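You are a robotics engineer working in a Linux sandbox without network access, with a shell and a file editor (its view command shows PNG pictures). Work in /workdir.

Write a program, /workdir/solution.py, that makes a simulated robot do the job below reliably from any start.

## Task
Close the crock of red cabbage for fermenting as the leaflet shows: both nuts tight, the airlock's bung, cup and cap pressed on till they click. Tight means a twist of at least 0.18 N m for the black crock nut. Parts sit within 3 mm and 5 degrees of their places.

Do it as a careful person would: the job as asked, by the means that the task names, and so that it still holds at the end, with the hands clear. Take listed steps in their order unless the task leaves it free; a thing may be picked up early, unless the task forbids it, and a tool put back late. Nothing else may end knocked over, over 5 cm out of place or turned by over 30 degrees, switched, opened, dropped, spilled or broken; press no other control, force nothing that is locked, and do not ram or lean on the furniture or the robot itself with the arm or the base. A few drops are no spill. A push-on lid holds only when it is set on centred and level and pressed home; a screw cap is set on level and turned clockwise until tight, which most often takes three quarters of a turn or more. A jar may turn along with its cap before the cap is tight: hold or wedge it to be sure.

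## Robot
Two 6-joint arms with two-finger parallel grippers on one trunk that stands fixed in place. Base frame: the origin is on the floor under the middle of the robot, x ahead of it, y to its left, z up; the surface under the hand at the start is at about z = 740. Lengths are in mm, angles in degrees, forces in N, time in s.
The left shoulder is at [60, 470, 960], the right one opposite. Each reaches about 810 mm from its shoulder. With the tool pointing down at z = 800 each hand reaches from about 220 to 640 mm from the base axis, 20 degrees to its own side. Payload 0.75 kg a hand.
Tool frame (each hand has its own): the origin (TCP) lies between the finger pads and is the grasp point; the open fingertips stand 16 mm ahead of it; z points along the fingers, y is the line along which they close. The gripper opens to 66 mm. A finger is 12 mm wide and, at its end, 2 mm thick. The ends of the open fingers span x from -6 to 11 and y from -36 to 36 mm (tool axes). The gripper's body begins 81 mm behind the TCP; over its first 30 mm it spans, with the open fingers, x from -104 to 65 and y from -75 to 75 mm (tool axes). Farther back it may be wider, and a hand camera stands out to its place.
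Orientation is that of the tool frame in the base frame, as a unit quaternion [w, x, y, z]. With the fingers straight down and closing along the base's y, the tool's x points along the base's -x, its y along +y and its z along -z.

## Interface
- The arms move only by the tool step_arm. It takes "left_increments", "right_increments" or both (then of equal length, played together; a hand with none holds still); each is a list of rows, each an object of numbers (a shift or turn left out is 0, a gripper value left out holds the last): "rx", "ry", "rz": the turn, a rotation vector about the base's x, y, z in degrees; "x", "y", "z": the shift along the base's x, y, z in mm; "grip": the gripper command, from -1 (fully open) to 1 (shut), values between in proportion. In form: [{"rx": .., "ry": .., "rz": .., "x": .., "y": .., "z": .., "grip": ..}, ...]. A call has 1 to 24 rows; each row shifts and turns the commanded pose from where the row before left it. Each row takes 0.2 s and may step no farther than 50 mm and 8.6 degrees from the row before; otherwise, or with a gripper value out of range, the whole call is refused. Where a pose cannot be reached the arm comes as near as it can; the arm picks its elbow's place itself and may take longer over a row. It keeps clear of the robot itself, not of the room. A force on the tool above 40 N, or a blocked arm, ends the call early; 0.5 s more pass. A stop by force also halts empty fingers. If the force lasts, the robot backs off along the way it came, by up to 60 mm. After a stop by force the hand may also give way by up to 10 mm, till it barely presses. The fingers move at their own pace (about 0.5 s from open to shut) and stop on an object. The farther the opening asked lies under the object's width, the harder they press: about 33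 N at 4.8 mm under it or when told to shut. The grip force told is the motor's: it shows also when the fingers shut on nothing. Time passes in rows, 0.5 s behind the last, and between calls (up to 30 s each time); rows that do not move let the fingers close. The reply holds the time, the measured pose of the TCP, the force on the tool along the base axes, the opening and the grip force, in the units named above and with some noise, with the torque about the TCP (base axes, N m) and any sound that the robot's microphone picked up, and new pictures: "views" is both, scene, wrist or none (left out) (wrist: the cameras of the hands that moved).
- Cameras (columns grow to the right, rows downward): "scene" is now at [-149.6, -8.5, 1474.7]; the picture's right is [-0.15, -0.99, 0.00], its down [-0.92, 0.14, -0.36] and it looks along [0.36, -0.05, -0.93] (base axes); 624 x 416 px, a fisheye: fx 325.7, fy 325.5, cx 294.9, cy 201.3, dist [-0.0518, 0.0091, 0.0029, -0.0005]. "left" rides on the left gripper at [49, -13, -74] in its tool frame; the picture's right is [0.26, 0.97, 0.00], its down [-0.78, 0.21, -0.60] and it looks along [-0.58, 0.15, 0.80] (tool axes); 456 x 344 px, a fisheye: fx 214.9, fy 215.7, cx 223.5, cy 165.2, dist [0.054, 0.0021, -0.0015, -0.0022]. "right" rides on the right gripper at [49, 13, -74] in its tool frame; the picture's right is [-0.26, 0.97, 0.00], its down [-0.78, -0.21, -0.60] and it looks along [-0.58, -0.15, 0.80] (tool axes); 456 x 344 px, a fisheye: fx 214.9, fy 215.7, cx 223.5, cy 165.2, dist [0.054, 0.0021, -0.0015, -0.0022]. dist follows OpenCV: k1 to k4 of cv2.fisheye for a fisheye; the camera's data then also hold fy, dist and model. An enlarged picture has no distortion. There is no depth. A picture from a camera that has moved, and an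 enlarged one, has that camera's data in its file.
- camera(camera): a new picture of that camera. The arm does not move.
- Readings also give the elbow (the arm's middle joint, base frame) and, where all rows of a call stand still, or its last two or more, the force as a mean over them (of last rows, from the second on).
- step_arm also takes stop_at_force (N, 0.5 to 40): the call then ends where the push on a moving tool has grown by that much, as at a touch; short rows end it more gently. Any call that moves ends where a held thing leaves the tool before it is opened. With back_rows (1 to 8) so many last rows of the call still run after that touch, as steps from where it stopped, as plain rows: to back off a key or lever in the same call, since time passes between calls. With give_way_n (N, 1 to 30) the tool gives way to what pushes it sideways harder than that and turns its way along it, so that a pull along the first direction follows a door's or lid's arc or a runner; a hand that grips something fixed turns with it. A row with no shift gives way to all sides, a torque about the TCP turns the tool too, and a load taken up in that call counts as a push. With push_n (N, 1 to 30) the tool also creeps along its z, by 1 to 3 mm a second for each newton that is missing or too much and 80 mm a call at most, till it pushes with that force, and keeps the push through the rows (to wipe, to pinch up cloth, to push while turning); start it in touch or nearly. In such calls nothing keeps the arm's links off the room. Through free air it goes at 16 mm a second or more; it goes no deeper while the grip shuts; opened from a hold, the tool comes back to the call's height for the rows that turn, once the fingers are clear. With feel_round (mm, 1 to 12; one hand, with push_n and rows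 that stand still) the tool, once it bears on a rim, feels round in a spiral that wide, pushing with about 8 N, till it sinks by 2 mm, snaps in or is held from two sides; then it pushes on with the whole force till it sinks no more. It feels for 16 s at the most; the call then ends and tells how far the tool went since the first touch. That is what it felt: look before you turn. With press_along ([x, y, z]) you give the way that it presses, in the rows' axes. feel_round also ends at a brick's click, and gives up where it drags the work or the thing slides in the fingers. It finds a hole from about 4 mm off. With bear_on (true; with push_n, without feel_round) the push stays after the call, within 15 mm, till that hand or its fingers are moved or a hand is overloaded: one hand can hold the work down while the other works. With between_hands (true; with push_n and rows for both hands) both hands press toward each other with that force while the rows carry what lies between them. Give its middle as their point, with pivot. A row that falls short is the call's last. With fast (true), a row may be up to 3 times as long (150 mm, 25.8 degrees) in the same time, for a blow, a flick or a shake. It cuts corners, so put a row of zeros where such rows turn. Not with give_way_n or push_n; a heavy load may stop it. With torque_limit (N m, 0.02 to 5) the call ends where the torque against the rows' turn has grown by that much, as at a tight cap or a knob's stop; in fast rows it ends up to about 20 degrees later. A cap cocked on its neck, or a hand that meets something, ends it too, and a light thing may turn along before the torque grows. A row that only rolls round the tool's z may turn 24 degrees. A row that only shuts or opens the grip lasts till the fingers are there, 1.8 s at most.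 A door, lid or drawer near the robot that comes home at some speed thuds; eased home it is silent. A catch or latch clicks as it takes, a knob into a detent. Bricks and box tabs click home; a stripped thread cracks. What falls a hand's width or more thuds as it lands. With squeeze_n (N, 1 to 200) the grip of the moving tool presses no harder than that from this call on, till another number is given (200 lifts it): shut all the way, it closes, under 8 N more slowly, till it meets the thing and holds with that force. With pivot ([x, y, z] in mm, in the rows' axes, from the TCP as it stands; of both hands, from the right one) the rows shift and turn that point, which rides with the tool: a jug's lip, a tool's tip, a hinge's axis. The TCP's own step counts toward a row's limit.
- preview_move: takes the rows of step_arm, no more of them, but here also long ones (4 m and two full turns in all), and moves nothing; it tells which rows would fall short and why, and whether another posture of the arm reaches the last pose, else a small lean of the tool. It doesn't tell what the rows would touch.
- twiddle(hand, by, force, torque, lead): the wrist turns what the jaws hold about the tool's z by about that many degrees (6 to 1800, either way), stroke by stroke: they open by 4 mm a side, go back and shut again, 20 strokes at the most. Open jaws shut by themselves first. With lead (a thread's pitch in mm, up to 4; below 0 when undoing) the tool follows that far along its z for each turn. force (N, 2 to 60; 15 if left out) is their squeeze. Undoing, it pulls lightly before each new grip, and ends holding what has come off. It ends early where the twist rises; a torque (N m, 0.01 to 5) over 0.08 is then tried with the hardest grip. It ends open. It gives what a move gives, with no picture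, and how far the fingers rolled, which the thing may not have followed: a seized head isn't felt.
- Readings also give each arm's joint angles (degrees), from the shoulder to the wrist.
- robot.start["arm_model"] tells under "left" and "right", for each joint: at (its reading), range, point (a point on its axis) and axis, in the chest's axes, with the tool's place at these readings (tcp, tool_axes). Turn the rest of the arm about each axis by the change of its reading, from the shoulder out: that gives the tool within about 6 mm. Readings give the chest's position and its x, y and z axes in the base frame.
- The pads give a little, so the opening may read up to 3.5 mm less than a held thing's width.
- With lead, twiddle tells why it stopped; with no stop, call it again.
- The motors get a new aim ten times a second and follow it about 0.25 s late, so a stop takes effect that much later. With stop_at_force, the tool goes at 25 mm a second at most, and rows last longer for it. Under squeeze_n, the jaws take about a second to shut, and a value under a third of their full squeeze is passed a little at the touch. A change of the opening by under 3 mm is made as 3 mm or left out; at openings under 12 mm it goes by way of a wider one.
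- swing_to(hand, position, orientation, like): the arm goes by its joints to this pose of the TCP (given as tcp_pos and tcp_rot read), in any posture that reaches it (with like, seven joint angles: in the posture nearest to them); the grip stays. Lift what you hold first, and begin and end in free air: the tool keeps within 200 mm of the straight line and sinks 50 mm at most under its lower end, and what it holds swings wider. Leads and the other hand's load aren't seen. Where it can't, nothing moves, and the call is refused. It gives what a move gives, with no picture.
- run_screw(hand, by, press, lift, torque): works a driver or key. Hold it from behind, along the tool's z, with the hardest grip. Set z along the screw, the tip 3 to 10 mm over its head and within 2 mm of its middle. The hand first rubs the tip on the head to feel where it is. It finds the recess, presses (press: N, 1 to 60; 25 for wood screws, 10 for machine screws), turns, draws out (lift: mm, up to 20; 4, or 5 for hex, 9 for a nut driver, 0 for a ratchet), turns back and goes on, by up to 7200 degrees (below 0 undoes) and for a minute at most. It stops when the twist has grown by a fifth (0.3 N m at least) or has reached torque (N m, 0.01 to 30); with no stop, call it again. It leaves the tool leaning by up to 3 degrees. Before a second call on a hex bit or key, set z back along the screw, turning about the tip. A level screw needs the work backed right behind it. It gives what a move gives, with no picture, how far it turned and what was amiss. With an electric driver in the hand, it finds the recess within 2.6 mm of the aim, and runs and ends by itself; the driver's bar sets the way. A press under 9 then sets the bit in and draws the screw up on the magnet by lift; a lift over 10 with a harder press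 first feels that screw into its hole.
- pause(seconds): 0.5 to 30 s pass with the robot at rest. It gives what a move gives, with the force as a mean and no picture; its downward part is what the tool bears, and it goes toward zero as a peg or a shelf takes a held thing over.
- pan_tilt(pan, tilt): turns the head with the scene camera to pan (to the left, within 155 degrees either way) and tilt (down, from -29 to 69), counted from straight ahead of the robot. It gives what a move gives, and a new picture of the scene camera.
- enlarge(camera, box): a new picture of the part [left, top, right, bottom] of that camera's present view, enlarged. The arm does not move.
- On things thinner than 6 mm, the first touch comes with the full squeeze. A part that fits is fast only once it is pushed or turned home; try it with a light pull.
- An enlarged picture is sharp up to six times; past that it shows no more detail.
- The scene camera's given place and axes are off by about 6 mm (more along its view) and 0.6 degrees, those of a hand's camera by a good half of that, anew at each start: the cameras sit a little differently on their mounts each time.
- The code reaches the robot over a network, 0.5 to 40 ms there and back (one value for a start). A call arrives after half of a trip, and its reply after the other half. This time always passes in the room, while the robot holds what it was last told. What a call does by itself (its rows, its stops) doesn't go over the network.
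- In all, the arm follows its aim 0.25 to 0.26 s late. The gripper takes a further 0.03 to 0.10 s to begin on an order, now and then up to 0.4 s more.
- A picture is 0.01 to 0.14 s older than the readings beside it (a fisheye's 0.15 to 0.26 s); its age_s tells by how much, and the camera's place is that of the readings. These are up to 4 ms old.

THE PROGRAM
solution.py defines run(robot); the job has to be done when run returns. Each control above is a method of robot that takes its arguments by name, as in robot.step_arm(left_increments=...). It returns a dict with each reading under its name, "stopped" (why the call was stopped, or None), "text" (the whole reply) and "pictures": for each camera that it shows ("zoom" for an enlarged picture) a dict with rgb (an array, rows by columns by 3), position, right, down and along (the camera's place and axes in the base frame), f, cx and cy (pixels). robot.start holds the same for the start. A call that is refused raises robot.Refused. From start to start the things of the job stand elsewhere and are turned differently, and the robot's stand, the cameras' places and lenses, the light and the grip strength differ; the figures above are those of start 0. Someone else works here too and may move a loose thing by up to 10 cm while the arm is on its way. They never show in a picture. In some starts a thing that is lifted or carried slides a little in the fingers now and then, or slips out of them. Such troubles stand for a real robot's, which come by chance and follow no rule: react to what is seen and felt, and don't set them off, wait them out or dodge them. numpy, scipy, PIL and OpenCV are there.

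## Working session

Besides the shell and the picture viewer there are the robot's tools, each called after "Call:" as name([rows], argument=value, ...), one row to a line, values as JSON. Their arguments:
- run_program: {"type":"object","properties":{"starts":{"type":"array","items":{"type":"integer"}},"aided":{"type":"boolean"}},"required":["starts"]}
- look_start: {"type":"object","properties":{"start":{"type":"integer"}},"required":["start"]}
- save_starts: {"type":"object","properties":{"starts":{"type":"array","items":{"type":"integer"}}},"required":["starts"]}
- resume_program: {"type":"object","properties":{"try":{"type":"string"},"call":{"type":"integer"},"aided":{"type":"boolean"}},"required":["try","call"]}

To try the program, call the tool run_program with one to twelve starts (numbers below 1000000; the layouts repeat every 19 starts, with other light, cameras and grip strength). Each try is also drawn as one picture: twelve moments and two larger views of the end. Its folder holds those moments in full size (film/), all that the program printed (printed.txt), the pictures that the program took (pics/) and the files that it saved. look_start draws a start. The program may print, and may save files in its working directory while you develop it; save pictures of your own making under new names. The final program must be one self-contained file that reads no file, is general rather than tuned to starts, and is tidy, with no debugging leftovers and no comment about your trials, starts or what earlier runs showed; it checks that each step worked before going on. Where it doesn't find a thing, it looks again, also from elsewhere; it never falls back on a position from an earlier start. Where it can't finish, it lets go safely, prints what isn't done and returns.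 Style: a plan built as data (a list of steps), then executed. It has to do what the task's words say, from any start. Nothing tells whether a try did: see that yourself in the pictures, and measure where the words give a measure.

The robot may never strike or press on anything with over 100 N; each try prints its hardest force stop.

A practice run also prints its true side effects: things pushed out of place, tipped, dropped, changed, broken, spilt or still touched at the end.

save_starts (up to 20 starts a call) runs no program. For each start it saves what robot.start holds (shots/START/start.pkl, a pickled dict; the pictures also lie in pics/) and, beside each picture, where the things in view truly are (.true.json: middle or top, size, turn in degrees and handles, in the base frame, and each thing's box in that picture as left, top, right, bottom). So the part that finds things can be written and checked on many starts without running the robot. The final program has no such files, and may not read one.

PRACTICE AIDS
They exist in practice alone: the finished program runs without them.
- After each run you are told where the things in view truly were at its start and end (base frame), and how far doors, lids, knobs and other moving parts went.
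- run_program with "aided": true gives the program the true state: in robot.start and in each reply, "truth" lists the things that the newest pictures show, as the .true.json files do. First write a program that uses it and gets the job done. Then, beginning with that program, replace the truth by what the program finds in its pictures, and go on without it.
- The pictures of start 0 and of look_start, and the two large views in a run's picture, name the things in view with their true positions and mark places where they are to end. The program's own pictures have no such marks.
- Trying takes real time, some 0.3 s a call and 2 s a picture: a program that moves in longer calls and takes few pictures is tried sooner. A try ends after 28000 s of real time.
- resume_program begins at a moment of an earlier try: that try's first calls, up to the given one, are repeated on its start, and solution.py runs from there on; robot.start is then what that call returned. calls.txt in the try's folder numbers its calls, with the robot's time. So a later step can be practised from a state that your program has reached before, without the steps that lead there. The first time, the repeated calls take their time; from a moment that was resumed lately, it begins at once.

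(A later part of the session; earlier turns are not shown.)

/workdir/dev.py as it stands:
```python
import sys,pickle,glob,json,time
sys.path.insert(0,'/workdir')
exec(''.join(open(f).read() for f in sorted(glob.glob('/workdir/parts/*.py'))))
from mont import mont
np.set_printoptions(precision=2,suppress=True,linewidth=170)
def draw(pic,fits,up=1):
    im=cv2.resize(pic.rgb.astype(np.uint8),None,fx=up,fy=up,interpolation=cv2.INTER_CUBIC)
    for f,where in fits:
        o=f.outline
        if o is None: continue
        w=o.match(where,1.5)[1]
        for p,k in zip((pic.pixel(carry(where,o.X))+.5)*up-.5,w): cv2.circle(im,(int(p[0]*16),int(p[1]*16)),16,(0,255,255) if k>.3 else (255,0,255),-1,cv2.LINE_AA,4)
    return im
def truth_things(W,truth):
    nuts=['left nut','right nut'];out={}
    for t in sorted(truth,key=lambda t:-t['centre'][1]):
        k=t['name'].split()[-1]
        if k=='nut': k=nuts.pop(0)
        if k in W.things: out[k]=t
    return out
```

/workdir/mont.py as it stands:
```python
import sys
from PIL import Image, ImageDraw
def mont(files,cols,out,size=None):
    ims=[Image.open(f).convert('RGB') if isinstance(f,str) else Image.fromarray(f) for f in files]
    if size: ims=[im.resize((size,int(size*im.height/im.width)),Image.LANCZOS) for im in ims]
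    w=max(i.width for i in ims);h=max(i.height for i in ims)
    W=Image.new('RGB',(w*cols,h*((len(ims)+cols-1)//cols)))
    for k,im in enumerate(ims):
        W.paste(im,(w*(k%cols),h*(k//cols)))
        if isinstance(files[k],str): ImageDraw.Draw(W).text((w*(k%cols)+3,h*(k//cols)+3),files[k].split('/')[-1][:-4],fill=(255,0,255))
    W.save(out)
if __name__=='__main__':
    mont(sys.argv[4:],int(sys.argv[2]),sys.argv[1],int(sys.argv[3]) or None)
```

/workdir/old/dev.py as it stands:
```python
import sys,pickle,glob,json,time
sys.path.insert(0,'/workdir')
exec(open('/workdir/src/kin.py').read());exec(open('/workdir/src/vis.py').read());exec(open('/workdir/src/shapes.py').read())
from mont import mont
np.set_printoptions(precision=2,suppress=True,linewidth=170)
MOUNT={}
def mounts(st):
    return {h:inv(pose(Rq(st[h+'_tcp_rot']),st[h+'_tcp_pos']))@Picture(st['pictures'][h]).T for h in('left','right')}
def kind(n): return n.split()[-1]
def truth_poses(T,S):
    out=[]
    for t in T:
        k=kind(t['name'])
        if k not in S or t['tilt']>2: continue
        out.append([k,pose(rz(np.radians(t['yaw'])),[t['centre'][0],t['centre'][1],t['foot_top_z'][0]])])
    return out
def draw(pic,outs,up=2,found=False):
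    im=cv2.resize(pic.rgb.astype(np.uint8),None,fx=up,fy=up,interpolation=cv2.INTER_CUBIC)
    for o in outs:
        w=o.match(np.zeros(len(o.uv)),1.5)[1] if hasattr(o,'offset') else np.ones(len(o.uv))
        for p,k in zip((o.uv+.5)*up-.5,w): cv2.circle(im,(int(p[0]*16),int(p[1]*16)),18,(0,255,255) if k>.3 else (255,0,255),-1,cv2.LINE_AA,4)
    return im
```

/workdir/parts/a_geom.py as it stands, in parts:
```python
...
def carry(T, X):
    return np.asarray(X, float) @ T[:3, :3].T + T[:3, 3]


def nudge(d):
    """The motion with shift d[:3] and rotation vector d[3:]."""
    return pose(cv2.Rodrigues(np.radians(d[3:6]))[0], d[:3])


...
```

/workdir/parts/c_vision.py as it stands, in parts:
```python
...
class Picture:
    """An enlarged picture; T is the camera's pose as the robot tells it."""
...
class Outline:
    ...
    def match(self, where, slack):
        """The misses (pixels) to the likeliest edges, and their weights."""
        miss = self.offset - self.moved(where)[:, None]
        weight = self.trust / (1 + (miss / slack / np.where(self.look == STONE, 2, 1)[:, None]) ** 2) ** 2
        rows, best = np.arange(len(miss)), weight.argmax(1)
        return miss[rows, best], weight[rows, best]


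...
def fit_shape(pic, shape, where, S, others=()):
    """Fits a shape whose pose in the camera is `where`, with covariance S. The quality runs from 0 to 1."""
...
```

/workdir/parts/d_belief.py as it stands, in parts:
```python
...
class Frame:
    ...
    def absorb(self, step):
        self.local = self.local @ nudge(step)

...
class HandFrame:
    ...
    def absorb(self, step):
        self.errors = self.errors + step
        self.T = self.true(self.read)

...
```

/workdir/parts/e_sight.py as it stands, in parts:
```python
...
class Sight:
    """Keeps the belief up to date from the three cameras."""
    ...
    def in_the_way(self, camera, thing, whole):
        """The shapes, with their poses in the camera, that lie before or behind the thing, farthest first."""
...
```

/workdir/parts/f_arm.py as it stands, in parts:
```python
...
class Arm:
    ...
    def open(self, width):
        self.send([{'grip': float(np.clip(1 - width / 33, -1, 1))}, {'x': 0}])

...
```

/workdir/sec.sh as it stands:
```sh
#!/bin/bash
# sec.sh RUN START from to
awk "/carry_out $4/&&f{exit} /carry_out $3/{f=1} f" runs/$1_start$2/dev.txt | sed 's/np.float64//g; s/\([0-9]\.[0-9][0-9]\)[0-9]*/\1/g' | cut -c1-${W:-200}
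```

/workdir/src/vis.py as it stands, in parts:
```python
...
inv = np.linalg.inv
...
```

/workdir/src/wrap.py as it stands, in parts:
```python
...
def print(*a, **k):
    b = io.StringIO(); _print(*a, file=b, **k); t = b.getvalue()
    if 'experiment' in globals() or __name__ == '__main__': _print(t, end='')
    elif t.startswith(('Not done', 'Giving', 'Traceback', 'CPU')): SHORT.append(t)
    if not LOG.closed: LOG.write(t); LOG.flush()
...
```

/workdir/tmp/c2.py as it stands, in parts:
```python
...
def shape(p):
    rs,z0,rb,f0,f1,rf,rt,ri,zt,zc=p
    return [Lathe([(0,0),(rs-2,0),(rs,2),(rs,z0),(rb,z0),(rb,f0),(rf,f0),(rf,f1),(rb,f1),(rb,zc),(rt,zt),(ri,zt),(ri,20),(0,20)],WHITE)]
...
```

View /workdir/tmp/m.png

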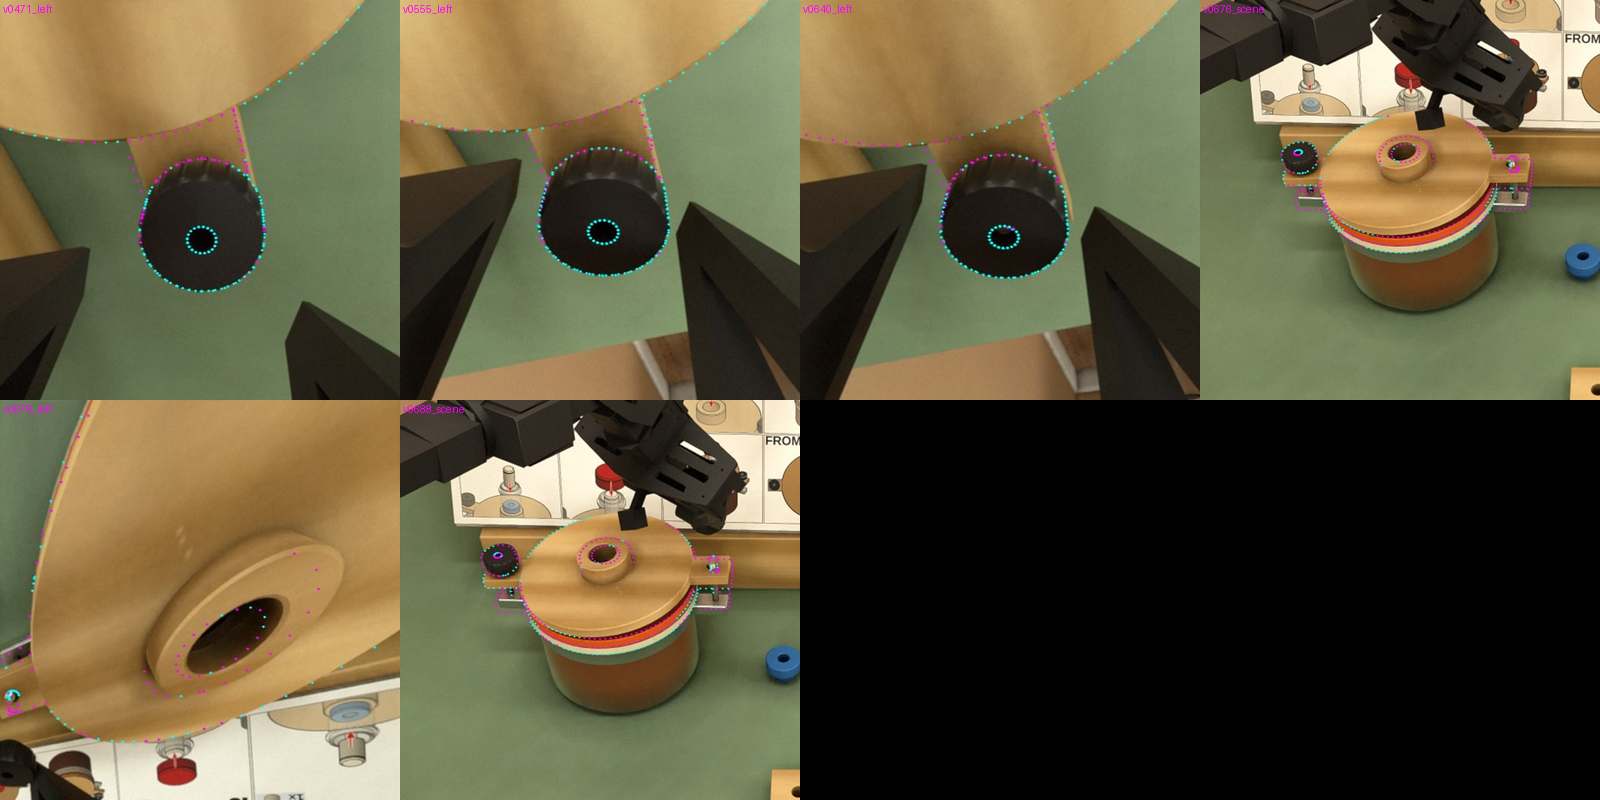

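```bash
cd /workdir && grep -n "stopped\|Trouble" runs/037_start0/dev.txt runs/037_start12/dev.txt | cut -c1-220; for s in 0 10 12; do echo == $s; grep 'winder\|stroke' runs/037_start$s/dev.txt | awk '/winder/{printf "\n%s: ", $0} /stroke/{printf "%s ", $4}'; echo; done; W=170 ./sec.sh 037 12 lid left | grep -v '^   vs truth: crock.*press' | grep 'Trouble\|offset\|set_down\|pick\|laid\|scene lid'
```

```text
runs/037_start0/dev.txt:160:Trouble: the crock is not where it was
runs/037_start0/dev.txt:453:   [1132 step_arm] stopped in row 1 (left hand): the force on the tool passed its limit at 40 N (the readings are from after the stop); the commanded pose is now the measured one
runs/037_start12/dev.txt:150:   [337 step_arm] stopped in row 9 (left hand): the held thing left the tool; the commanded pose is now the measured one
runs/037_start12/dev.txt:151:Trouble: the left arm was stopped: stopped in row 9 (left hand): the held thing left the tool; the commanded pose is now the measured one
runs/037_start12/dev.txt:196:Trouble: the gasket does not sit in its place
runs/037_start12/dev.txt:217:   [429 step_arm] stopped in row 5 (right hand): the arm was blocked (hand on something outside); the commanded pose is now the measured one
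runs/037_start12/dev.txt:219:Trouble: the right arm was stopped: stopped in row 5 (right hand): the arm was blocked (hand on something outside); the commanded pose is now the measured one
runs/037_start12/dev.txt:224:   [431 step_arm] stopped in row 6 (right hand): the arm was blocked; the commanded pose is now the measured one
runs/037_start12/dev.txt:225:Trouble: the right arm was stopped: stopped in row 6 (right hand): the arm was blocked; the commanded pose is now the measured one
runs/037_start12/dev.txt:307:Trouble: the crock is not where it was
runs/037_start12/dev.txt:361:Trouble: the crock is not where it was
== 0

winder left 12 48.446538408052525: 5.8 5.5 5.2 5.0 4.7 4.5 4.3 3.9 3.7 3.4 3.2 2.9 2.5 2.3 2.1 1.8 1.6 1.4 1.1 
winder right 18 39.3330034915657: 6.2 6.0 5.8 5.6 5.4 5.2 5.0 4.7 4.5 4.3 4.1 3.9 3.7 3.5 3.3 3.0 2.8 2.4 2.3 2.2 2.0 1.7 1.5 1.3 1.1 0.9 0.6 0.3 0.2 
winder left 12 48.446538408052525: 0.8 0.6 0.3 -0.1 
winder right 18 39.3330034915657: 0.2 
== 10

winder left 6 70.71143986801232: 5.5 5.3 5.0 4.4 4.1 3.6 3.3 2.9 2.6 2.2 1.9 1.5 1.1 
winder right 30 30.68341710897582: 6.8 6.5 6.3 6.1 5.9 5.6 5.5 5.3 5.1 5.0 4.8 4.7 4.6 4.5 4.3 4.2 3.9 3.8 3.7 3.5 3.4 3.2 3.0 2.8 2.6 2.2 2.0 1.9 1.9 1.8 1.7 1.6 1.3 1.1 1.0 0.8 0.7 0.4 0.2 
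winder left 6 70.71143986801232: 0.6 0.3 -0.2 -0.5 
winder right 27 32.24098708657804: 0.4 
== 12

winder left 33 29.369558451356784: 6.9 6.7 6.4 6.1 5.9 5.6 5.4 5.3 5.1 4.8 4.7 4.6 4.4 4.2 4.0 3.9 3.8 3.6 3.5 3.3 3.1 3.0 2.8 2.7 2.5 2.2 1.9 1.7 1.6 1.6 1.3 1.2 1.0 
winder right 27 32.24098708657804: 6.9 6.5 6.3 6.0 5.8 5.7 5.5 5.3 5.1 4.9 4.8 4.6 4.5 4.3 4.2 4.0 3.8 3.7 3.4 3.3 3.1 3.0 2.8 2.6 2.5 2.4 2.2 2.0 1.8 1.6 1.5 1.2 1.1 0.9 0.8 0.6 0.4 
winder left 30 30.68341710897582: 0.9 0.5 0.4 0.2 
winder right 24 34.11653895516214: 0.5 
>> 517 pick right lid
offset [-2.62 -0.36 67.2   0.49  0.84 -0.42]
   v0548 scene lid:0.69(0.4,0.2) cro:0.44(1.8,0.0)
offset [ 0.48  0.43 39.51  0.1   0.11 -0.01]
   v0552 scene lid:0.54(0.5,0.1) cro:0.49(0.6,0.2)
offset [ 1.69 -0.75 30.63 -0.13 -0.39 -0.06]
   v0559 scene lid:0.45(0.4,0.0) cro:0.47(0.3,0.1)
offset [ 1.8   1.66  2.11  0.   -0.3   0.18]
   v0583 scene lid:0.76(2.0,0.4) cro:0.31
Trouble: the crock is not where it was
offset [-1.36  1.95 68.06  0.71  0.07 -0.03]
   v0597 scene lid:0.74(0.4,0.3) cro:0.43(1.4,0.0)
offset [ 0.43  2.86 43.32  0.25 -0.14  0.39]
   v0601 scene lid:0.56(0.5,0.1) cro:0.50(1.0,0.1)
offset [ 0.81 -0.61 29.92 -0.45  0.43 -0.16]
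   v0608 scene lid:0.54(1.1,0.0) cro:0.48(1.3,0.0)
offset [ 0.94  1.31  6.29  2.38  0.51 -0.08]
   v0635 scene lid:0.79(0.8,0.2) cro:0.36
offset [ 0.38  1.81 66.38  0.11 -0.26  0.32]
   v0640 scene lid:0.76(0.7,0.0) cro:0.45(0.5,0.1)
offset [ 3.9   2.13 51.1   0.64 -0.88  0.44]
   v0644 scene lid:0.66(1.6,0.1) cro:0.47(0.3,0.0)
offset [ 0.37 -0.07 29.89 -0.31  0.05  0.02]
   v0657 scene lid:0.51(1.2,0.1) cro:0.48(0.3,0.0)
offset [ 1.7   1.23 -0.31  0.33 -0.14  0.06]
   v0676 scene lid:0.77(2.3,0.3) cro:0.28
Trouble: the crock is not where it was
>> 680 set_down right
laid lid [ 596.77 -250.98  739.85    0.09    0.28   -8.72] [(0.87), (0.91)]
>> 705 pick right lid
offset [-2.37 -0.29 63.45  0.17  0.5  -0.1 ]
   v0733 scene lid:0.74(0.4,0.0) cro:0.42(0.7,0.0)
offset [ 0.14 -0.8  38.   -0.43  0.23 -0.3 ]
   v0737 scene lid:0.56(0.5,0.0) cro:0.49(1.1,0.0)
offset [-0.26  0.14 30.58 -0.08  0.3   0.12]
   v0742 scene lid:0.45(1.3,0.0) cro:0.45(1.1,0.0)
offset [ 1.72  0.01 -0.48  0.37  0.24  0.34]
   v0763 scene lid:0.74(0.7,0.1) cro:0.30
laid lid [  -0.1    -1.06  109.01    0.66    0.34 -179.61] [(0.75), (0.80)]
```

```bash
cd /workdir && W=190 ./sec.sh 037 12 gasket lid | grep -v '^   vs truth: crock.*press' | head -50; W=190 ./sec.sh 037 12 cap zzz | grep -v '^   vs truth: crock.*press' | tail -42
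```

```text
>> 310 carry_out gasket
>> 310 survey 
   v0314 scene lea:0.83(5.7,0.1) cro:0.62(2.1,0.2) lid:0.75(2.0,0.0) gas:0.74(1.7,0.0) cap:0.86(1.2,0.0) bun:0.50(2.4,0.0) lef:0.88(0.5,0.1) rig:0.88(0.6,0.0) flo:0.71(1.7,0.1) cup:0.75(1.0,
   v0315 scene hol:0.79(3.4,0.1)
>> 315 pick left gasket
   v0320 left gas:0.78(0.8,0.2)
   v0323 left gas:0.80(0.2,0.1)
   v0332 left gas:0.70(0.7,0.2)
gripped gasket 9.7 33.2
   v0335 left gas:0.91(2.8,0.6)
   vs truth: gasket [-7, -3, 0] t0/1 @[607.0, 204.0, 783.0] [778.0, 789.0]
   [337 step_arm] stopped in row 9 (left hand): the held thing left the tool; the commanded pose is now the measured one
Trouble: the left arm was stopped: stopped in row 9 (left hand): the held thing left the tool; the commanded pose is now the measured one
>> 337 recover 
>> 341 survey 
   v0345 scene lea:0.83(5.6,0.1) cro:0.61(1.8,0.0) lid:0.75(2.0,0.0) cap:0.86(1.0,0.0) bun:0.48(2.3,0.0) lef:0.88(0.6,0.1) rig:0.88(0.6,0.0) flo:0.70(1.7,0.1) cup:0.73(0.9,0.0) hol:0.00
   v0347 scene hol:0.78(3.0,0.1)
>> 347 pick left gasket
   v0353 left gas:0.80(1.3,0.1)
   v0356 left gas:0.79(0.1,0.1)
   v0361 left gas:0.71(0.6,0.1)
gripped gasket 9.7 33.0
   v0364 left gas:0.90(2.7,0.9)
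   vs truth: gasket [-7, -3, 0] t1/1 @[547.0, 212.0, 783.0] [777.0, 789.0]
>> 367 check left gasket
offset [-1.11  0.84 46.88 -0.14  0.57  0.27]
   v0368 scene gas:0.81(1.2,0.2) cro:0.67(1.2,0.0)
   v0369 left gas:0.82(0.2,0.2)
   v0370 left cro:0.46(0.7,0.2)
   vs truth: crock [-8, -3, 0] t0/0 @[575.0, -30.0, 806.0] [740.0, 873.0]; gasket [-6, -2, 1] t1/1 @[573.0, -30.0, 891.0] [886.0, 897.0]
>> 371 check left gasket
offset [ 0.16  0.69 24.98 -0.09  0.11  0.43]
   v0372 scene gas:0.74(1.3,0.0) cro:0.66(1.6,0.1)
   v0373 left gas:0.85(0.1,0.1)
   v0374 left cro:0.41
   vs truth: crock [-7, -3, 0] t0/0 @[575.0, -30.0, 806.0] [740.0, 873.0]; gasket [-7, -2, 0] t1/0 @[575.0, -30.0, 870.0] [865.0, 874.0]
>> 378 check left gasket
offset [-1.09 -1.38 12.96 -0.42 -0.17 -0.18]
   v0379 scene gas:0.80(3.0,0.1) cro:0.56(2.8,0.1)
   v0380 left gas:0.81(0.1,0.1)
   v0381 left cro:0.39
   vs truth: crock [-7, -3, 0] t0/0 @[575.0, -30.0, 806.0] [740.0, 873.0]; gasket [-6, -4, 1] t1/0 @[573.0, -31.0, 857.0] [851.0, 862.0]
>> 392 check left gasket
offset [-0.28  0.84  2.07  0.24  0.04 -0.02]
   v0393 scene gas:0.77(2.1,0.1) cro:0.55(1.9,0.0)
   v0394 left gas:0.80(0.1,0.1)
   v0395 left cro:0.38
   vs truth: crock [-7, -3, 0] t0/0 @[575.0, -30.0, 806.0] [740.0, 873.0]; gasket [-6, -3, 2] t0/0 @[574.0, -29.0, 845.0] [840.0, 850.0]
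>> 395 leave left gasket
   MOVED crock [575.0, -30.0, 806.0] -> [580.0, -32.0, 806.0] between 395 and 396
   v1983 right cro:0.62(1.6,0.7)
   v1984 right cup:0.62(0.7,0.2)
   vs truth: cup [-5, -3, 0] t0/0 @[579.0, -43.0, 904.0] [873.0, 935.0]; cap [-5, -2, 0] t1/1 @[578.0, -44.0, 981.0] [970.0, 992.0]
>> 1985 check right cap
offset [-1.14  1.11 25.82  0.01  0.23  0.44]
   v1986 scene cap:0.77(0.7,0.1) cro:0.62(0.5,0.0) cup:0.71(1.4,0.1)
   v1987 right cap:0.73(0.0,0.2)
   v1988 right cro:0.61(0.7,0.2)
   v1989 right cup:0.57(0.2,0.1)
   vs truth: cup [-5, -3, 0] t0/0 @[579.0, -43.0, 904.0] [873.0, 935.0]; cap [-5, -2, 0] t0/0 @[578.0, -43.0, 961.0] [950.0, 972.0]
>> 1995 check right cap
offset [-1.62 -0.95 13.66 -0.21  0.48 -0.14]
   v1996 scene cap:0.35 cro:0.63(0.4,0.1) cup:0.74(0.7,0.1)
   v1997 right cap:0.69(0.1,0.2)
   v1998 right cro:0.55(1.2,0.3)
   v1999 right cup:0.57(0.5,0.1)
   vs truth: cup [-5, -3, 0] t0/0 @[579.0, -43.0, 904.0] [873.0, 935.0]; cap [-5, -3, 0] t1/0 @[577.0, -44.0, 949.0] [938.0, 959.0]
   [2015 step_arm] heard: snap
>> 2017 check right cap
offset [ 0.47  0.18  0.5   0.41 -0.22 -0.22]
   v2018 scene cap:0.69(0.8,0.0) cro:0.63(0.3,0.1) cup:0.67(0.1,0.1)
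   v2019 right cap:0.68(0.1,0.4)
   v2020 right cro:0.65(0.8,0.3)
   v2021 right cup:0.57(0.5,0.2)
   vs truth: cup [-6, -3, 0] t0/0 @[580.0, -43.0, 904.0] [873.0, 935.0]; cap [-6, -3, 0] t0/0 @[580.0, -43.0, 936.0] [925.0, 946.0]
  press 2022 [ 0.78  0.57  1.44  0.71 -0.48 -0.35] [-1.3, -0.3, 5.7] 44.6
  press 2023 [ 0.7   0.42  1.53  0.53 -0.56 -0.19] [5.8, 4.4, 7.6] 44.6
  press 2024 [ 0.7   0.32  1.53  0.53 -0.56 -0.19] [4.7, 3.5, 10.4] 44.6
   MOVED float [579.0, -43.0, 920.0] -> [582.0, -46.0, 921.0] between 2025 and 2026
   v2029 right cap:0.69(5.9,4.6)
laid cap [-0.44  0.33 54.52 -3.03  2.98 19.67] [(0.68), (0.75)]
>> 2031 tamp right cap
   v2031 right cap:0.75(0.9,1.1)
   MOVED float [582.0, -46.0, 921.0] -> [579.0, -43.0, 920.0] between 2043 and 2044
  press 2046 [ 1.03  0.05  2.32  1.16 -1.11 -0.06] [3.7, 2.0, 12.4] 0.0
  press 2047 [ 0.55 -0.28  2.12  0.9  -0.98  0.13] [7.7, 4.9, 16.9] 0.0
  press 2048 [-0.13 -1.    2.03  0.73 -0.73 -0.07] [1.8, 2.6, 17.8] 0.0
>> 2050 withdraw 
>> 2050 recover 
>> 2056 survey 
   v2057 scene lea:0.80(4.2,0.2) cro:0.67(3.0,0.1) hol:0.72(0.8,0.0)
CPU 245 s
```

```bash
cd /workdir && cat > refit.py <<'EOF'
from dev import *
class _R: pass
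_r=_R();_r.start=pickle.load(open('/workdir/shots/0/start.pkl','rb'));W=Sight(_r)
def fits(d): return pickle.load(open(d+'/fits.pkl','rb'))
def setup(d,f):
    s=f['snap'];W.widths=s['widths']
    for k,(read,err,load) in s['hands'].items(): h=W.hands[k];h.read,h.errors,h.load=read,err,load;h.absorb(0)
    c=W.cameras[f['cam']];c.local=s['cam'] if c.parent is None else inv(c.parent.T)@s['cam']
    for t in W.things.values(): t.known=t.name in s['things'];t.parent=None
    for k,(T,p) in s['things'].items(): W.things[k].local=T
    for k,(T,p) in s['things'].items():
        if p: W.things[k].parent=W.things[p];W.things[k].local=inv(s['things'][p][0])@T
    pic=Picture(dict(rgb=cv2.imread(d+'/p%04d.jpg'%f['n'])[...,::-1],right=[1,0,0],down=[0,1,0],along=[0,0,1],position=[0,0,0],f=f['f'],cx=f['c'][0]+.5,cy=f['c'][1]+.5))
    th=W.things[f['name']];whole=len(f['a'])>1 and f['a'][1]
    return pic,th,inv(s['cam'])@th.T,whole
def refit(d,f,extra=0):
    pic,th,where,whole=setup(d,f)
    fit=fit_shape(pic,th.shape(whole),where,f['S']+extra,W.in_the_way(f['cam'],th,whole))
    return fit,pic,where
def show(d,f,size=400):
    fit,pic,where=refit(d,f);im=draw(pic,[(fit,where@nudge(fit.nudge))]);k=size/max(im.shape[:2]);im=cv2.resize(im,None,fx=k,fy=k,interpolation=cv2.INTER_AREA)
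    out=np.zeros((size,size,3),np.uint8);out[:im.shape[0],:im.shape[1]]=im[:size,:size]
    cv2.putText(out,'%s %d %s %.2f>%.2f'%(d.split('start')[1],f['n'],f['name'],f['q'],fit.quality),(3,14),0,.5,(255,0,255),1);return out
def sheet(ims,cols=4,path='tmp/m.png'):
    ims=ims+[0*ims[0]]*(-len(ims)%cols);cv2.imwrite(path,np.vstack([np.hstack(ims[i:i+cols]) for i in range(0,len(ims),cols)])[...,::-1])
def pick(run,start,n,name):
    d='runs/%s_start%d'%(run,start);return d,[f for f in fits(d) if f['n']==n and f['name']==name][0]
EOF
cat > tmp/r1.py <<'EOF'
from refit import *
sheet([show(*pick('037',s,n,'crock'),520) for s,n in((12,583),(12,676),(12,548),(9,312),(9,361),(2,390))],3)
EOF
./py tmp/r1.py
```

```text
(no output)
```

View /workdir/tmp/m.png

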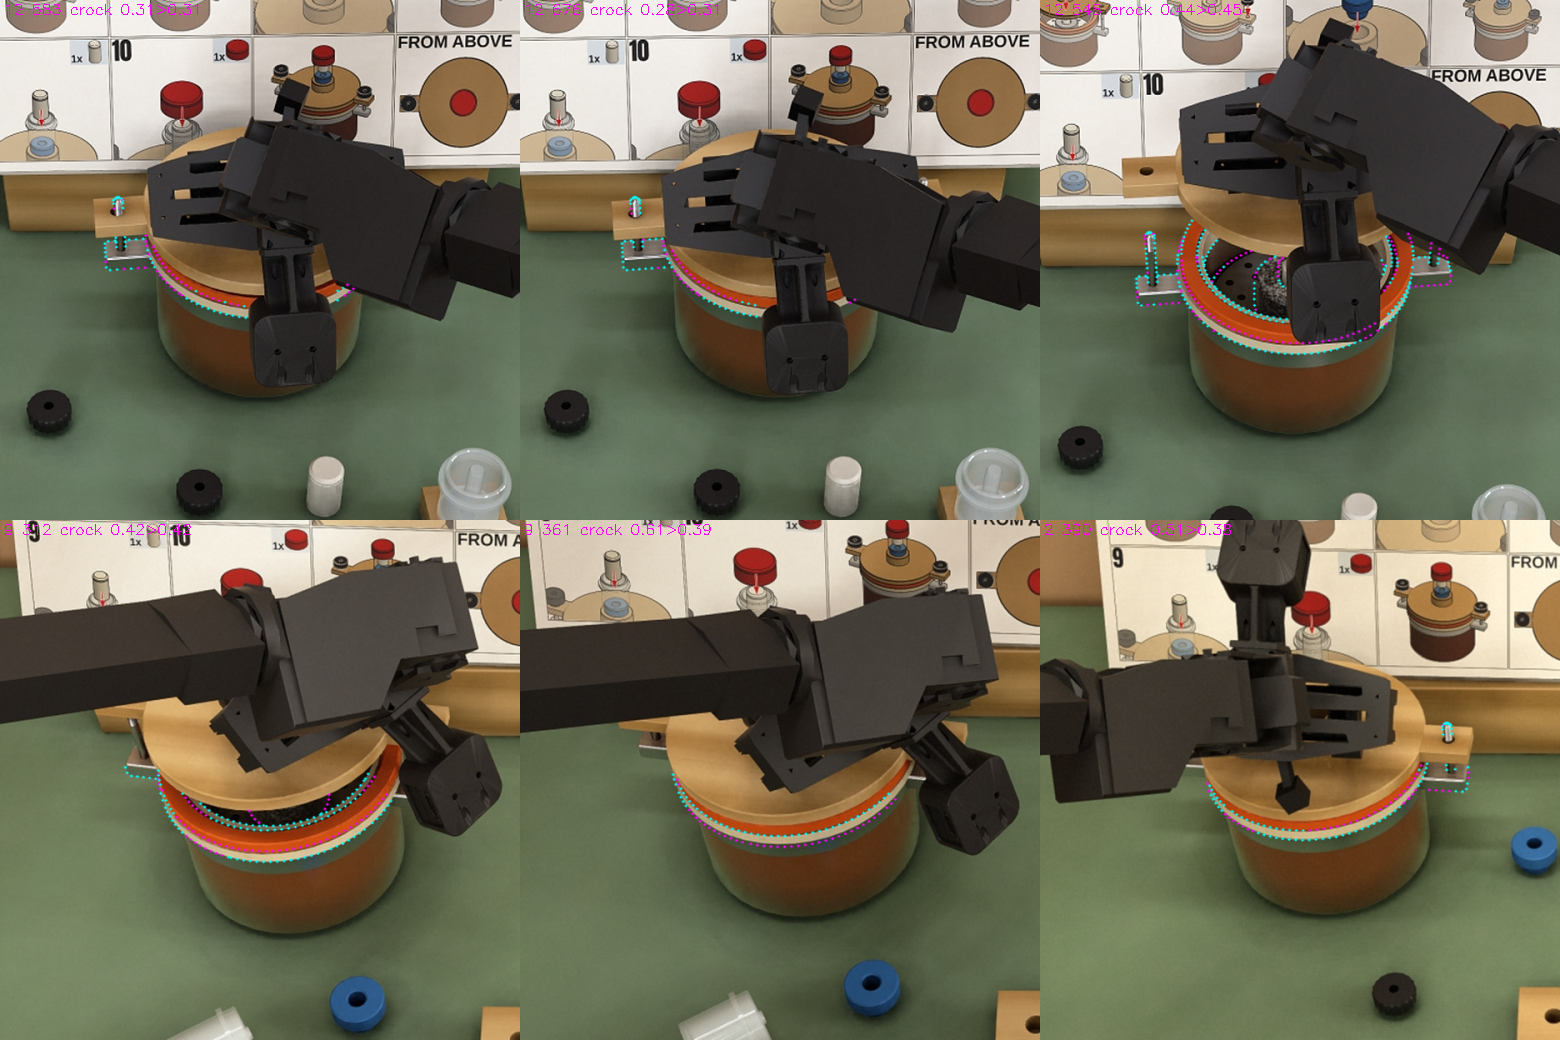

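```bash
cd /workdir && cat > tmp/r2.py <<'EOF'
from refit import *
from collections import defaultdict
name=sys.argv[1];A=defaultdict(list);rng=np.random.default_rng(1)
for d in sorted(glob.glob('runs/037_*')):
    F=[f for f in fits(d) if f['name']==name and f['q']>.4 and (f['cam']!='scene' or f['f']>1000) and not(name=='crock' and any(p=='crock' for k,(T,p) in f['snap']['things'].items() if k=='gasket'))]
    for k in rng.permutation(len(F))[:14]:
        f=F[k];fit,pic,where=refit(d,f)
        if fit.outline is None: continue
        o=fit.outline;at=where@nudge(fit.nudge);miss,w=o.match(at,3);w1=o.match(at,1.5)[1];mm=carry(at,o.X)[:,2]/pic.f
        for X,m,ww,w2,s,wo in zip(o.X,miss,w,w1,mm,o.worth):
            r=norm(X[:2]);A[(f['cam']=='scene',round(r,0) if r<79 else 99,round(X[2],0) if r<79 else 50*(X[2]>88))].append((m*s,ww,w2,wo))
for k in sorted(A):
    a=np.array(A[k])
    if len(a)>120: print(k,len(a),'miss %.2f  matched %.2f worth %.2f'%(np.average(a[:,0],weights=a[:,1]+1e-9),a[:,2].mean(),a[:,3].mean()))
EOF
(./py tmp/r2.py crock > tmp/o1.txt & ./py tmp/r2.py gasket > tmp/o2.txt; wait); cat tmp/o1.txt; echo; cat tmp/o2.txt
```

```text
(False, np.float64(57.0), np.float64(60.0)) 153 miss 0.28  matched 0.73 worth 0.99
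(False, np.float64(58.0), np.float64(60.0)) 370 miss 0.32  matched 0.74 worth 1.00
(False, np.float64(59.0), np.float64(60.0)) 192 miss 0.21  matched 0.72 worth 1.00
(False, np.float64(61.0), np.float64(90.0)) 1084 miss 0.20  matched 0.81 worth 0.25
(False, np.float64(61.0), np.float64(107.0)) 531 miss 0.40  matched 0.85 worth 0.69
(False, np.float64(64.0), np.float64(107.0)) 432 miss 0.74  matched 0.38 worth 0.27
(False, np.float64(65.0), np.float64(106.0)) 838 miss -0.12  matched 0.38 worth 0.21
(False, np.float64(78.0), np.float64(93.0)) 280 miss -0.21  matched 0.76 worth 1.00
(False, np.float64(78.0), np.float64(100.0)) 1061 miss -0.01  matched 0.89 worth 1.00
(False, np.float64(78.0), np.float64(101.0)) 511 miss -0.08  matched 0.65 worth 1.00
(False, 99, np.int64(0)) 394 miss -0.50  matched 0.43 worth 0.25
(False, 99, np.int64(50)) 1355 miss -0.13  matched 0.48 worth 0.25
(True, np.float64(27.0), np.float64(83.0)) 121 miss 0.71  matched 0.50 worth 1.00
(True, np.float64(58.0), np.float64(60.0)) 285 miss 0.18  matched 0.85 worth 1.00
(True, np.float64(59.0), np.float64(60.0)) 185 miss 0.05  matched 0.89 worth 1.00
(True, np.float64(61.0), np.float64(90.0)) 814 miss -0.08  matched 0.86 worth 0.25
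(True, np.float64(61.0), np.float64(107.0)) 1501 miss -0.08  matched 0.91 worth 0.65
(True, np.float64(64.0), np.float64(107.0)) 151 miss -0.31  matched 0.42 worth 0.10
(True, np.float64(65.0), np.float64(106.0)) 788 miss -0.21  matched 0.48 worth 0.17
(True, np.float64(78.0), np.float64(92.0)) 1103 miss -0.05  matched 0.70 worth 0.49
(True, np.float64(78.0), np.float64(93.0)) 1299 miss -0.09  matched 0.68 worth 0.99
(True, np.float64(78.0), np.float64(100.0)) 1035 miss -0.01  matched 0.88 worth 1.00
(True, np.float64(78.0), np.float64(101.0)) 167 miss -0.14  matched 0.72 worth 1.00
(True, 99, np.int64(0)) 1319 miss -0.02  matched 0.51 worth 0.25
(True, 99, np.int64(50)) 2165 miss -0.00  matched 0.51 worth 0.25

(False, np.float64(67.0), np.float64(0.0)) 2372 miss 0.12  matched 0.65 worth 1.00
(False, np.float64(67.0), np.float64(9.0)) 1350 miss 0.30  matched 0.61 worth 0.99
(False, np.float64(76.0), np.float64(9.0)) 1388 miss 0.01  matched 0.82 worth 1.00
(False, np.float64(77.0), np.float64(0.0)) 861 miss 0.02  matched 0.82 worth 1.00
(False, np.float64(77.0), np.float64(8.0)) 2464 miss 0.03  matched 0.79 worth 1.00
(True, np.float64(67.0), np.float64(0.0)) 694 miss 0.01  matched 0.87 worth 1.00
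(True, np.float64(67.0), np.float64(9.0)) 866 miss 0.08  matched 0.81 worth 1.00
(True, np.float64(76.0), np.float64(9.0)) 250 miss -0.06  matched 0.88 worth 1.00
(True, np.float64(77.0), np.float64(0.0)) 927 miss 0.03  matched 0.92 worth 1.00
(True, np.float64(77.0), np.float64(8.0)) 564 miss 0.05  matched 0.89 worth 1.00
```

```bash
cd /workdir && sed -n '436,462p' runs/037_start0/dev.txt | cut -c1-150; grep -c . runs/037_start10/dev.txt; grep 'press 1\|snap' runs/037_start10/dev.txt | cut -c1-100 | awk '{print $2,$3,$4,$5,$6,$7,$8,$9,$10,$11,$12,$13,$14}' | head -50
```

```text
   v1117 left cro:0.59(0.5,0.1)
   v1118 left lid:0.74(0.3,0.0)
   vs truth: lid [-2, -3, 0] t0/0 @[521.0, 12.0, 863.0] [849.0, 877.0]; bung [-2, -3, 0] t1/0 @[521.0, 12.0, 885.0] [873.0, 897.0]
  press 1119 [ 0.45 -0.06  8.1  -0.17 -0.51 -0.07] [-3.2, 4.5, -1.3] 32.2
  press 1120 [ 0.54 -0.13  8.32 -0.3  -0.46  0.01] [3.3, -3.6, 4.9] 32.2
  press 1121 [ 0.45 -0.08  8.24 -0.36 -0.3   0.01] [-1.5, 2.1, 4.0] 32.2
  press 1122 [ 0.39  0.12  7.94 -0.33 -0.19 -0.  ] [-1.2, 4.1, 5.6] 32.2
  press 1123 [ 0.42  0.41  7.73 -0.32 -0.05  0.12] [-1.7, 2.7, 6.2] 32.2
  press 1124 [ 0.42  0.44  7.4  -0.09 -0.27 -0.06] [3.6, 0.1, 10.8] 32.2
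  press 1125 [ 0.16  0.29  6.22 -0.16 -0.13 -0.09] [8.9, -8.7, 12.4] 32.2
  press 1126 [ 0.2   0.35  5.14 -0.24  0.   -0.12] [5.5, -4.0, 14.6] 32.2
  press 1127 [ 0.26  0.4   4.7  -0.21 -0.08  0.17] [7.9, -6.4, 16.6] 32.2
  press 1128 [ 0.36  0.3   4.2  -0.21 -0.08  0.17] [14.7, -14.3, 20.3] 32.2
  press 1129 [ 0.24  0.45  4.08 -0.03  0.09  0.17] [3.0, 1.2, 16.6] 32.2
   [1130 step_arm] heard: snap
  press 1130 [0.12 0.7  1.44 0.27 0.11 0.01] [13.4, -11.2, 22.8] 32.2
  press 1131 [ 0.22  0.54  1.26  0.16  0.14 -0.02] [16.3, -14.0, 30.0] 32.2
   [1132 step_arm] stopped in row 1 (left hand): the force on the tool passed its limit at 40 N (the readings are from after the stop); the commanded 
   v1137 left bun:0.91(5.1,0.6)
laid bung [ -1.37  -1.73  16.73  -1.31   0.17 -90.15] [np.float64(0.9086413445227283), np.float64(0.9083214103039415)]
   v1139 left bun:0.91(0.8,0.0)
>> 1139 carry_out cup
>> 1139 survey 
   v1143 scene lea:0.84(5.1,0.0) cro:0.67(2.8,0.1) cap:0.79(2.3,0.0) flo:0.63(0.7,0.0) cup:0.67(1.2,0.0) hol:0.68(1.1,0.0)
   vs truth: crock [-4, -3, 0] t0/0; press [-3, -4, 0] t0/0; weight [-3, -4, 0] t0/0; gasket [-3, -4, 1] t0/0; lid [-3, -3, 0] t0/0; float [-3, -4, 0]
>> 1143 pick right cup
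   v1148 right cup:0.86(0.7,0.3)
699
press 16.6 33.2          
1312 [ 0.53 -0.49 5.11 -0.84 -0.97 0.11] [9.0, -6.3, 9.4] 32.0 
1313 [ 0.43 -0.39 5.21 -0.84 -0.97 0.11] [-4.4, 2.4, 1.9] 32.0 
1314 [ 0.33 -0.39 5.21 -0.84 -0.97 0.11] [0.8, -1.0, 5.5] 32.0 
1315 [ 0.28 -0.25 5.29 -0.79 -0.87 0.1 ] [-0.9, 0.8, 7.0] 32.0
1316 [ 0.25 -0.24 5.31 -0.74 -1.02 0.12] [3.0, -2.8, 9.5] 32.0 
1317 [ 0.26 -0.13 5.21 -0.72 -1.03 0.02] [11.0, -9.0, 14.7] 32.0 
1318 [ 0.26 -0.03 4.91 -0.72 -1.03 0.02] [12.3, -10.5, 16.6] 32.0 
1319 [ 0.08 -0.01 4.87 -0.5 -0.87 -0.07] [-0.2, -0.6, 13.1] 32.0 
step_arm] heard: snap          
1320 [-0.21 0.54 0.93 -0.4 -0.67 -0.09] [5.2, -5.9, 14.4] 32.0  
1321 [-0.21 0.54 0.93 -0.4 -0.67 -0.09] [9.1, -8.0, 18.3] 32.0  
1322 [-0.21 0.54 0.93 -0.4 -0.67 -0.09] [10.8, -9.6, 22.5] 32.0  
1323 [-0.21 0.54 0.93 -0.4 -0.67 -0.09] [-2.4, 1.1, 20.2] 32.0  
1435 [ 0.88 -1.99 2. -0.86 -0.04 0.58] [-2.3, 1.9, 4.7] 39.2 
1436 [ 0.76 -1.8 1.98 -0.57 -0.21 0.29] [-1.3, -0.7, 7.3] 39.2 
1437 [ 0.19 -0.54 1.93 -0.05 -0.28 -0.01] [-0.4, -1.4, 8.3] 39.2 
1438 [ 0.07 -0.56 1.92 0.06 -0.42 -0.22] [12.5, -8.0, 13.3] 39.2 
1439 [-0.12 -0.25 1.82 0.06 -0.42 -0.22] [5.0, -3.7, 13.6] 39.2  
1440 [-0.22 -0.04 1.72 0.06 -0.42 -0.22] [1.3, -2.4, 15.6] 39.2  
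step_arm] heard: snap          
1441 [-0.36 0.42 0.99 0.15 -0.39 -0.39] [10.9, -10.8, 18.5] 39.0  
1442 [-0.2 0.48 1. 0.08 -0.47 -0.37] [13.2, -11.3, 23.6] 39.0  
1443 [-0.64 0.52 0.88 0.12 -0.08 0.01] [-0.5, -2.1, 20.2] 39.0  
1444 [-0.8 0.56 0.78 0.01 0.01 0.06] [-1.8, -1.5, 19.7] 39.0  
1631 [-0.1 0.05 1.28 -0.86 -0.88 0.3 ] [12.4, -9.5, 7.3] 45.2 
1632 [-0.2 0.25 1.28 -0.86 -0.88 0.3 ] [11.5, -8.6, 9.4] 45.2 
1633 [-0.35 0.42 1.18 -0.62 -1.05 0.1 ] [3.4, -3.3, 8.0] 45.2 
step_arm] heard: snap          
1634 [-0.35 0.22 1.18 -0.6 -1.06 0.01] [7.9, -7.6, 10.1] 45.2  
1635 [-0.65 0.12 0.86 -0.64 -1.07 -0.26] [2.2, -3.0, 12.3] 45.2  
1636 [-0.77 0.15 0.86 -0.52 -1.01 -0.15] [6.6, -6.0, 15.7] 45.2  
1637 [-0.74 0.26 0.88 -0.47 -1.13 -0.06] [9.7, -7.8, 19.6] 45.2  
```

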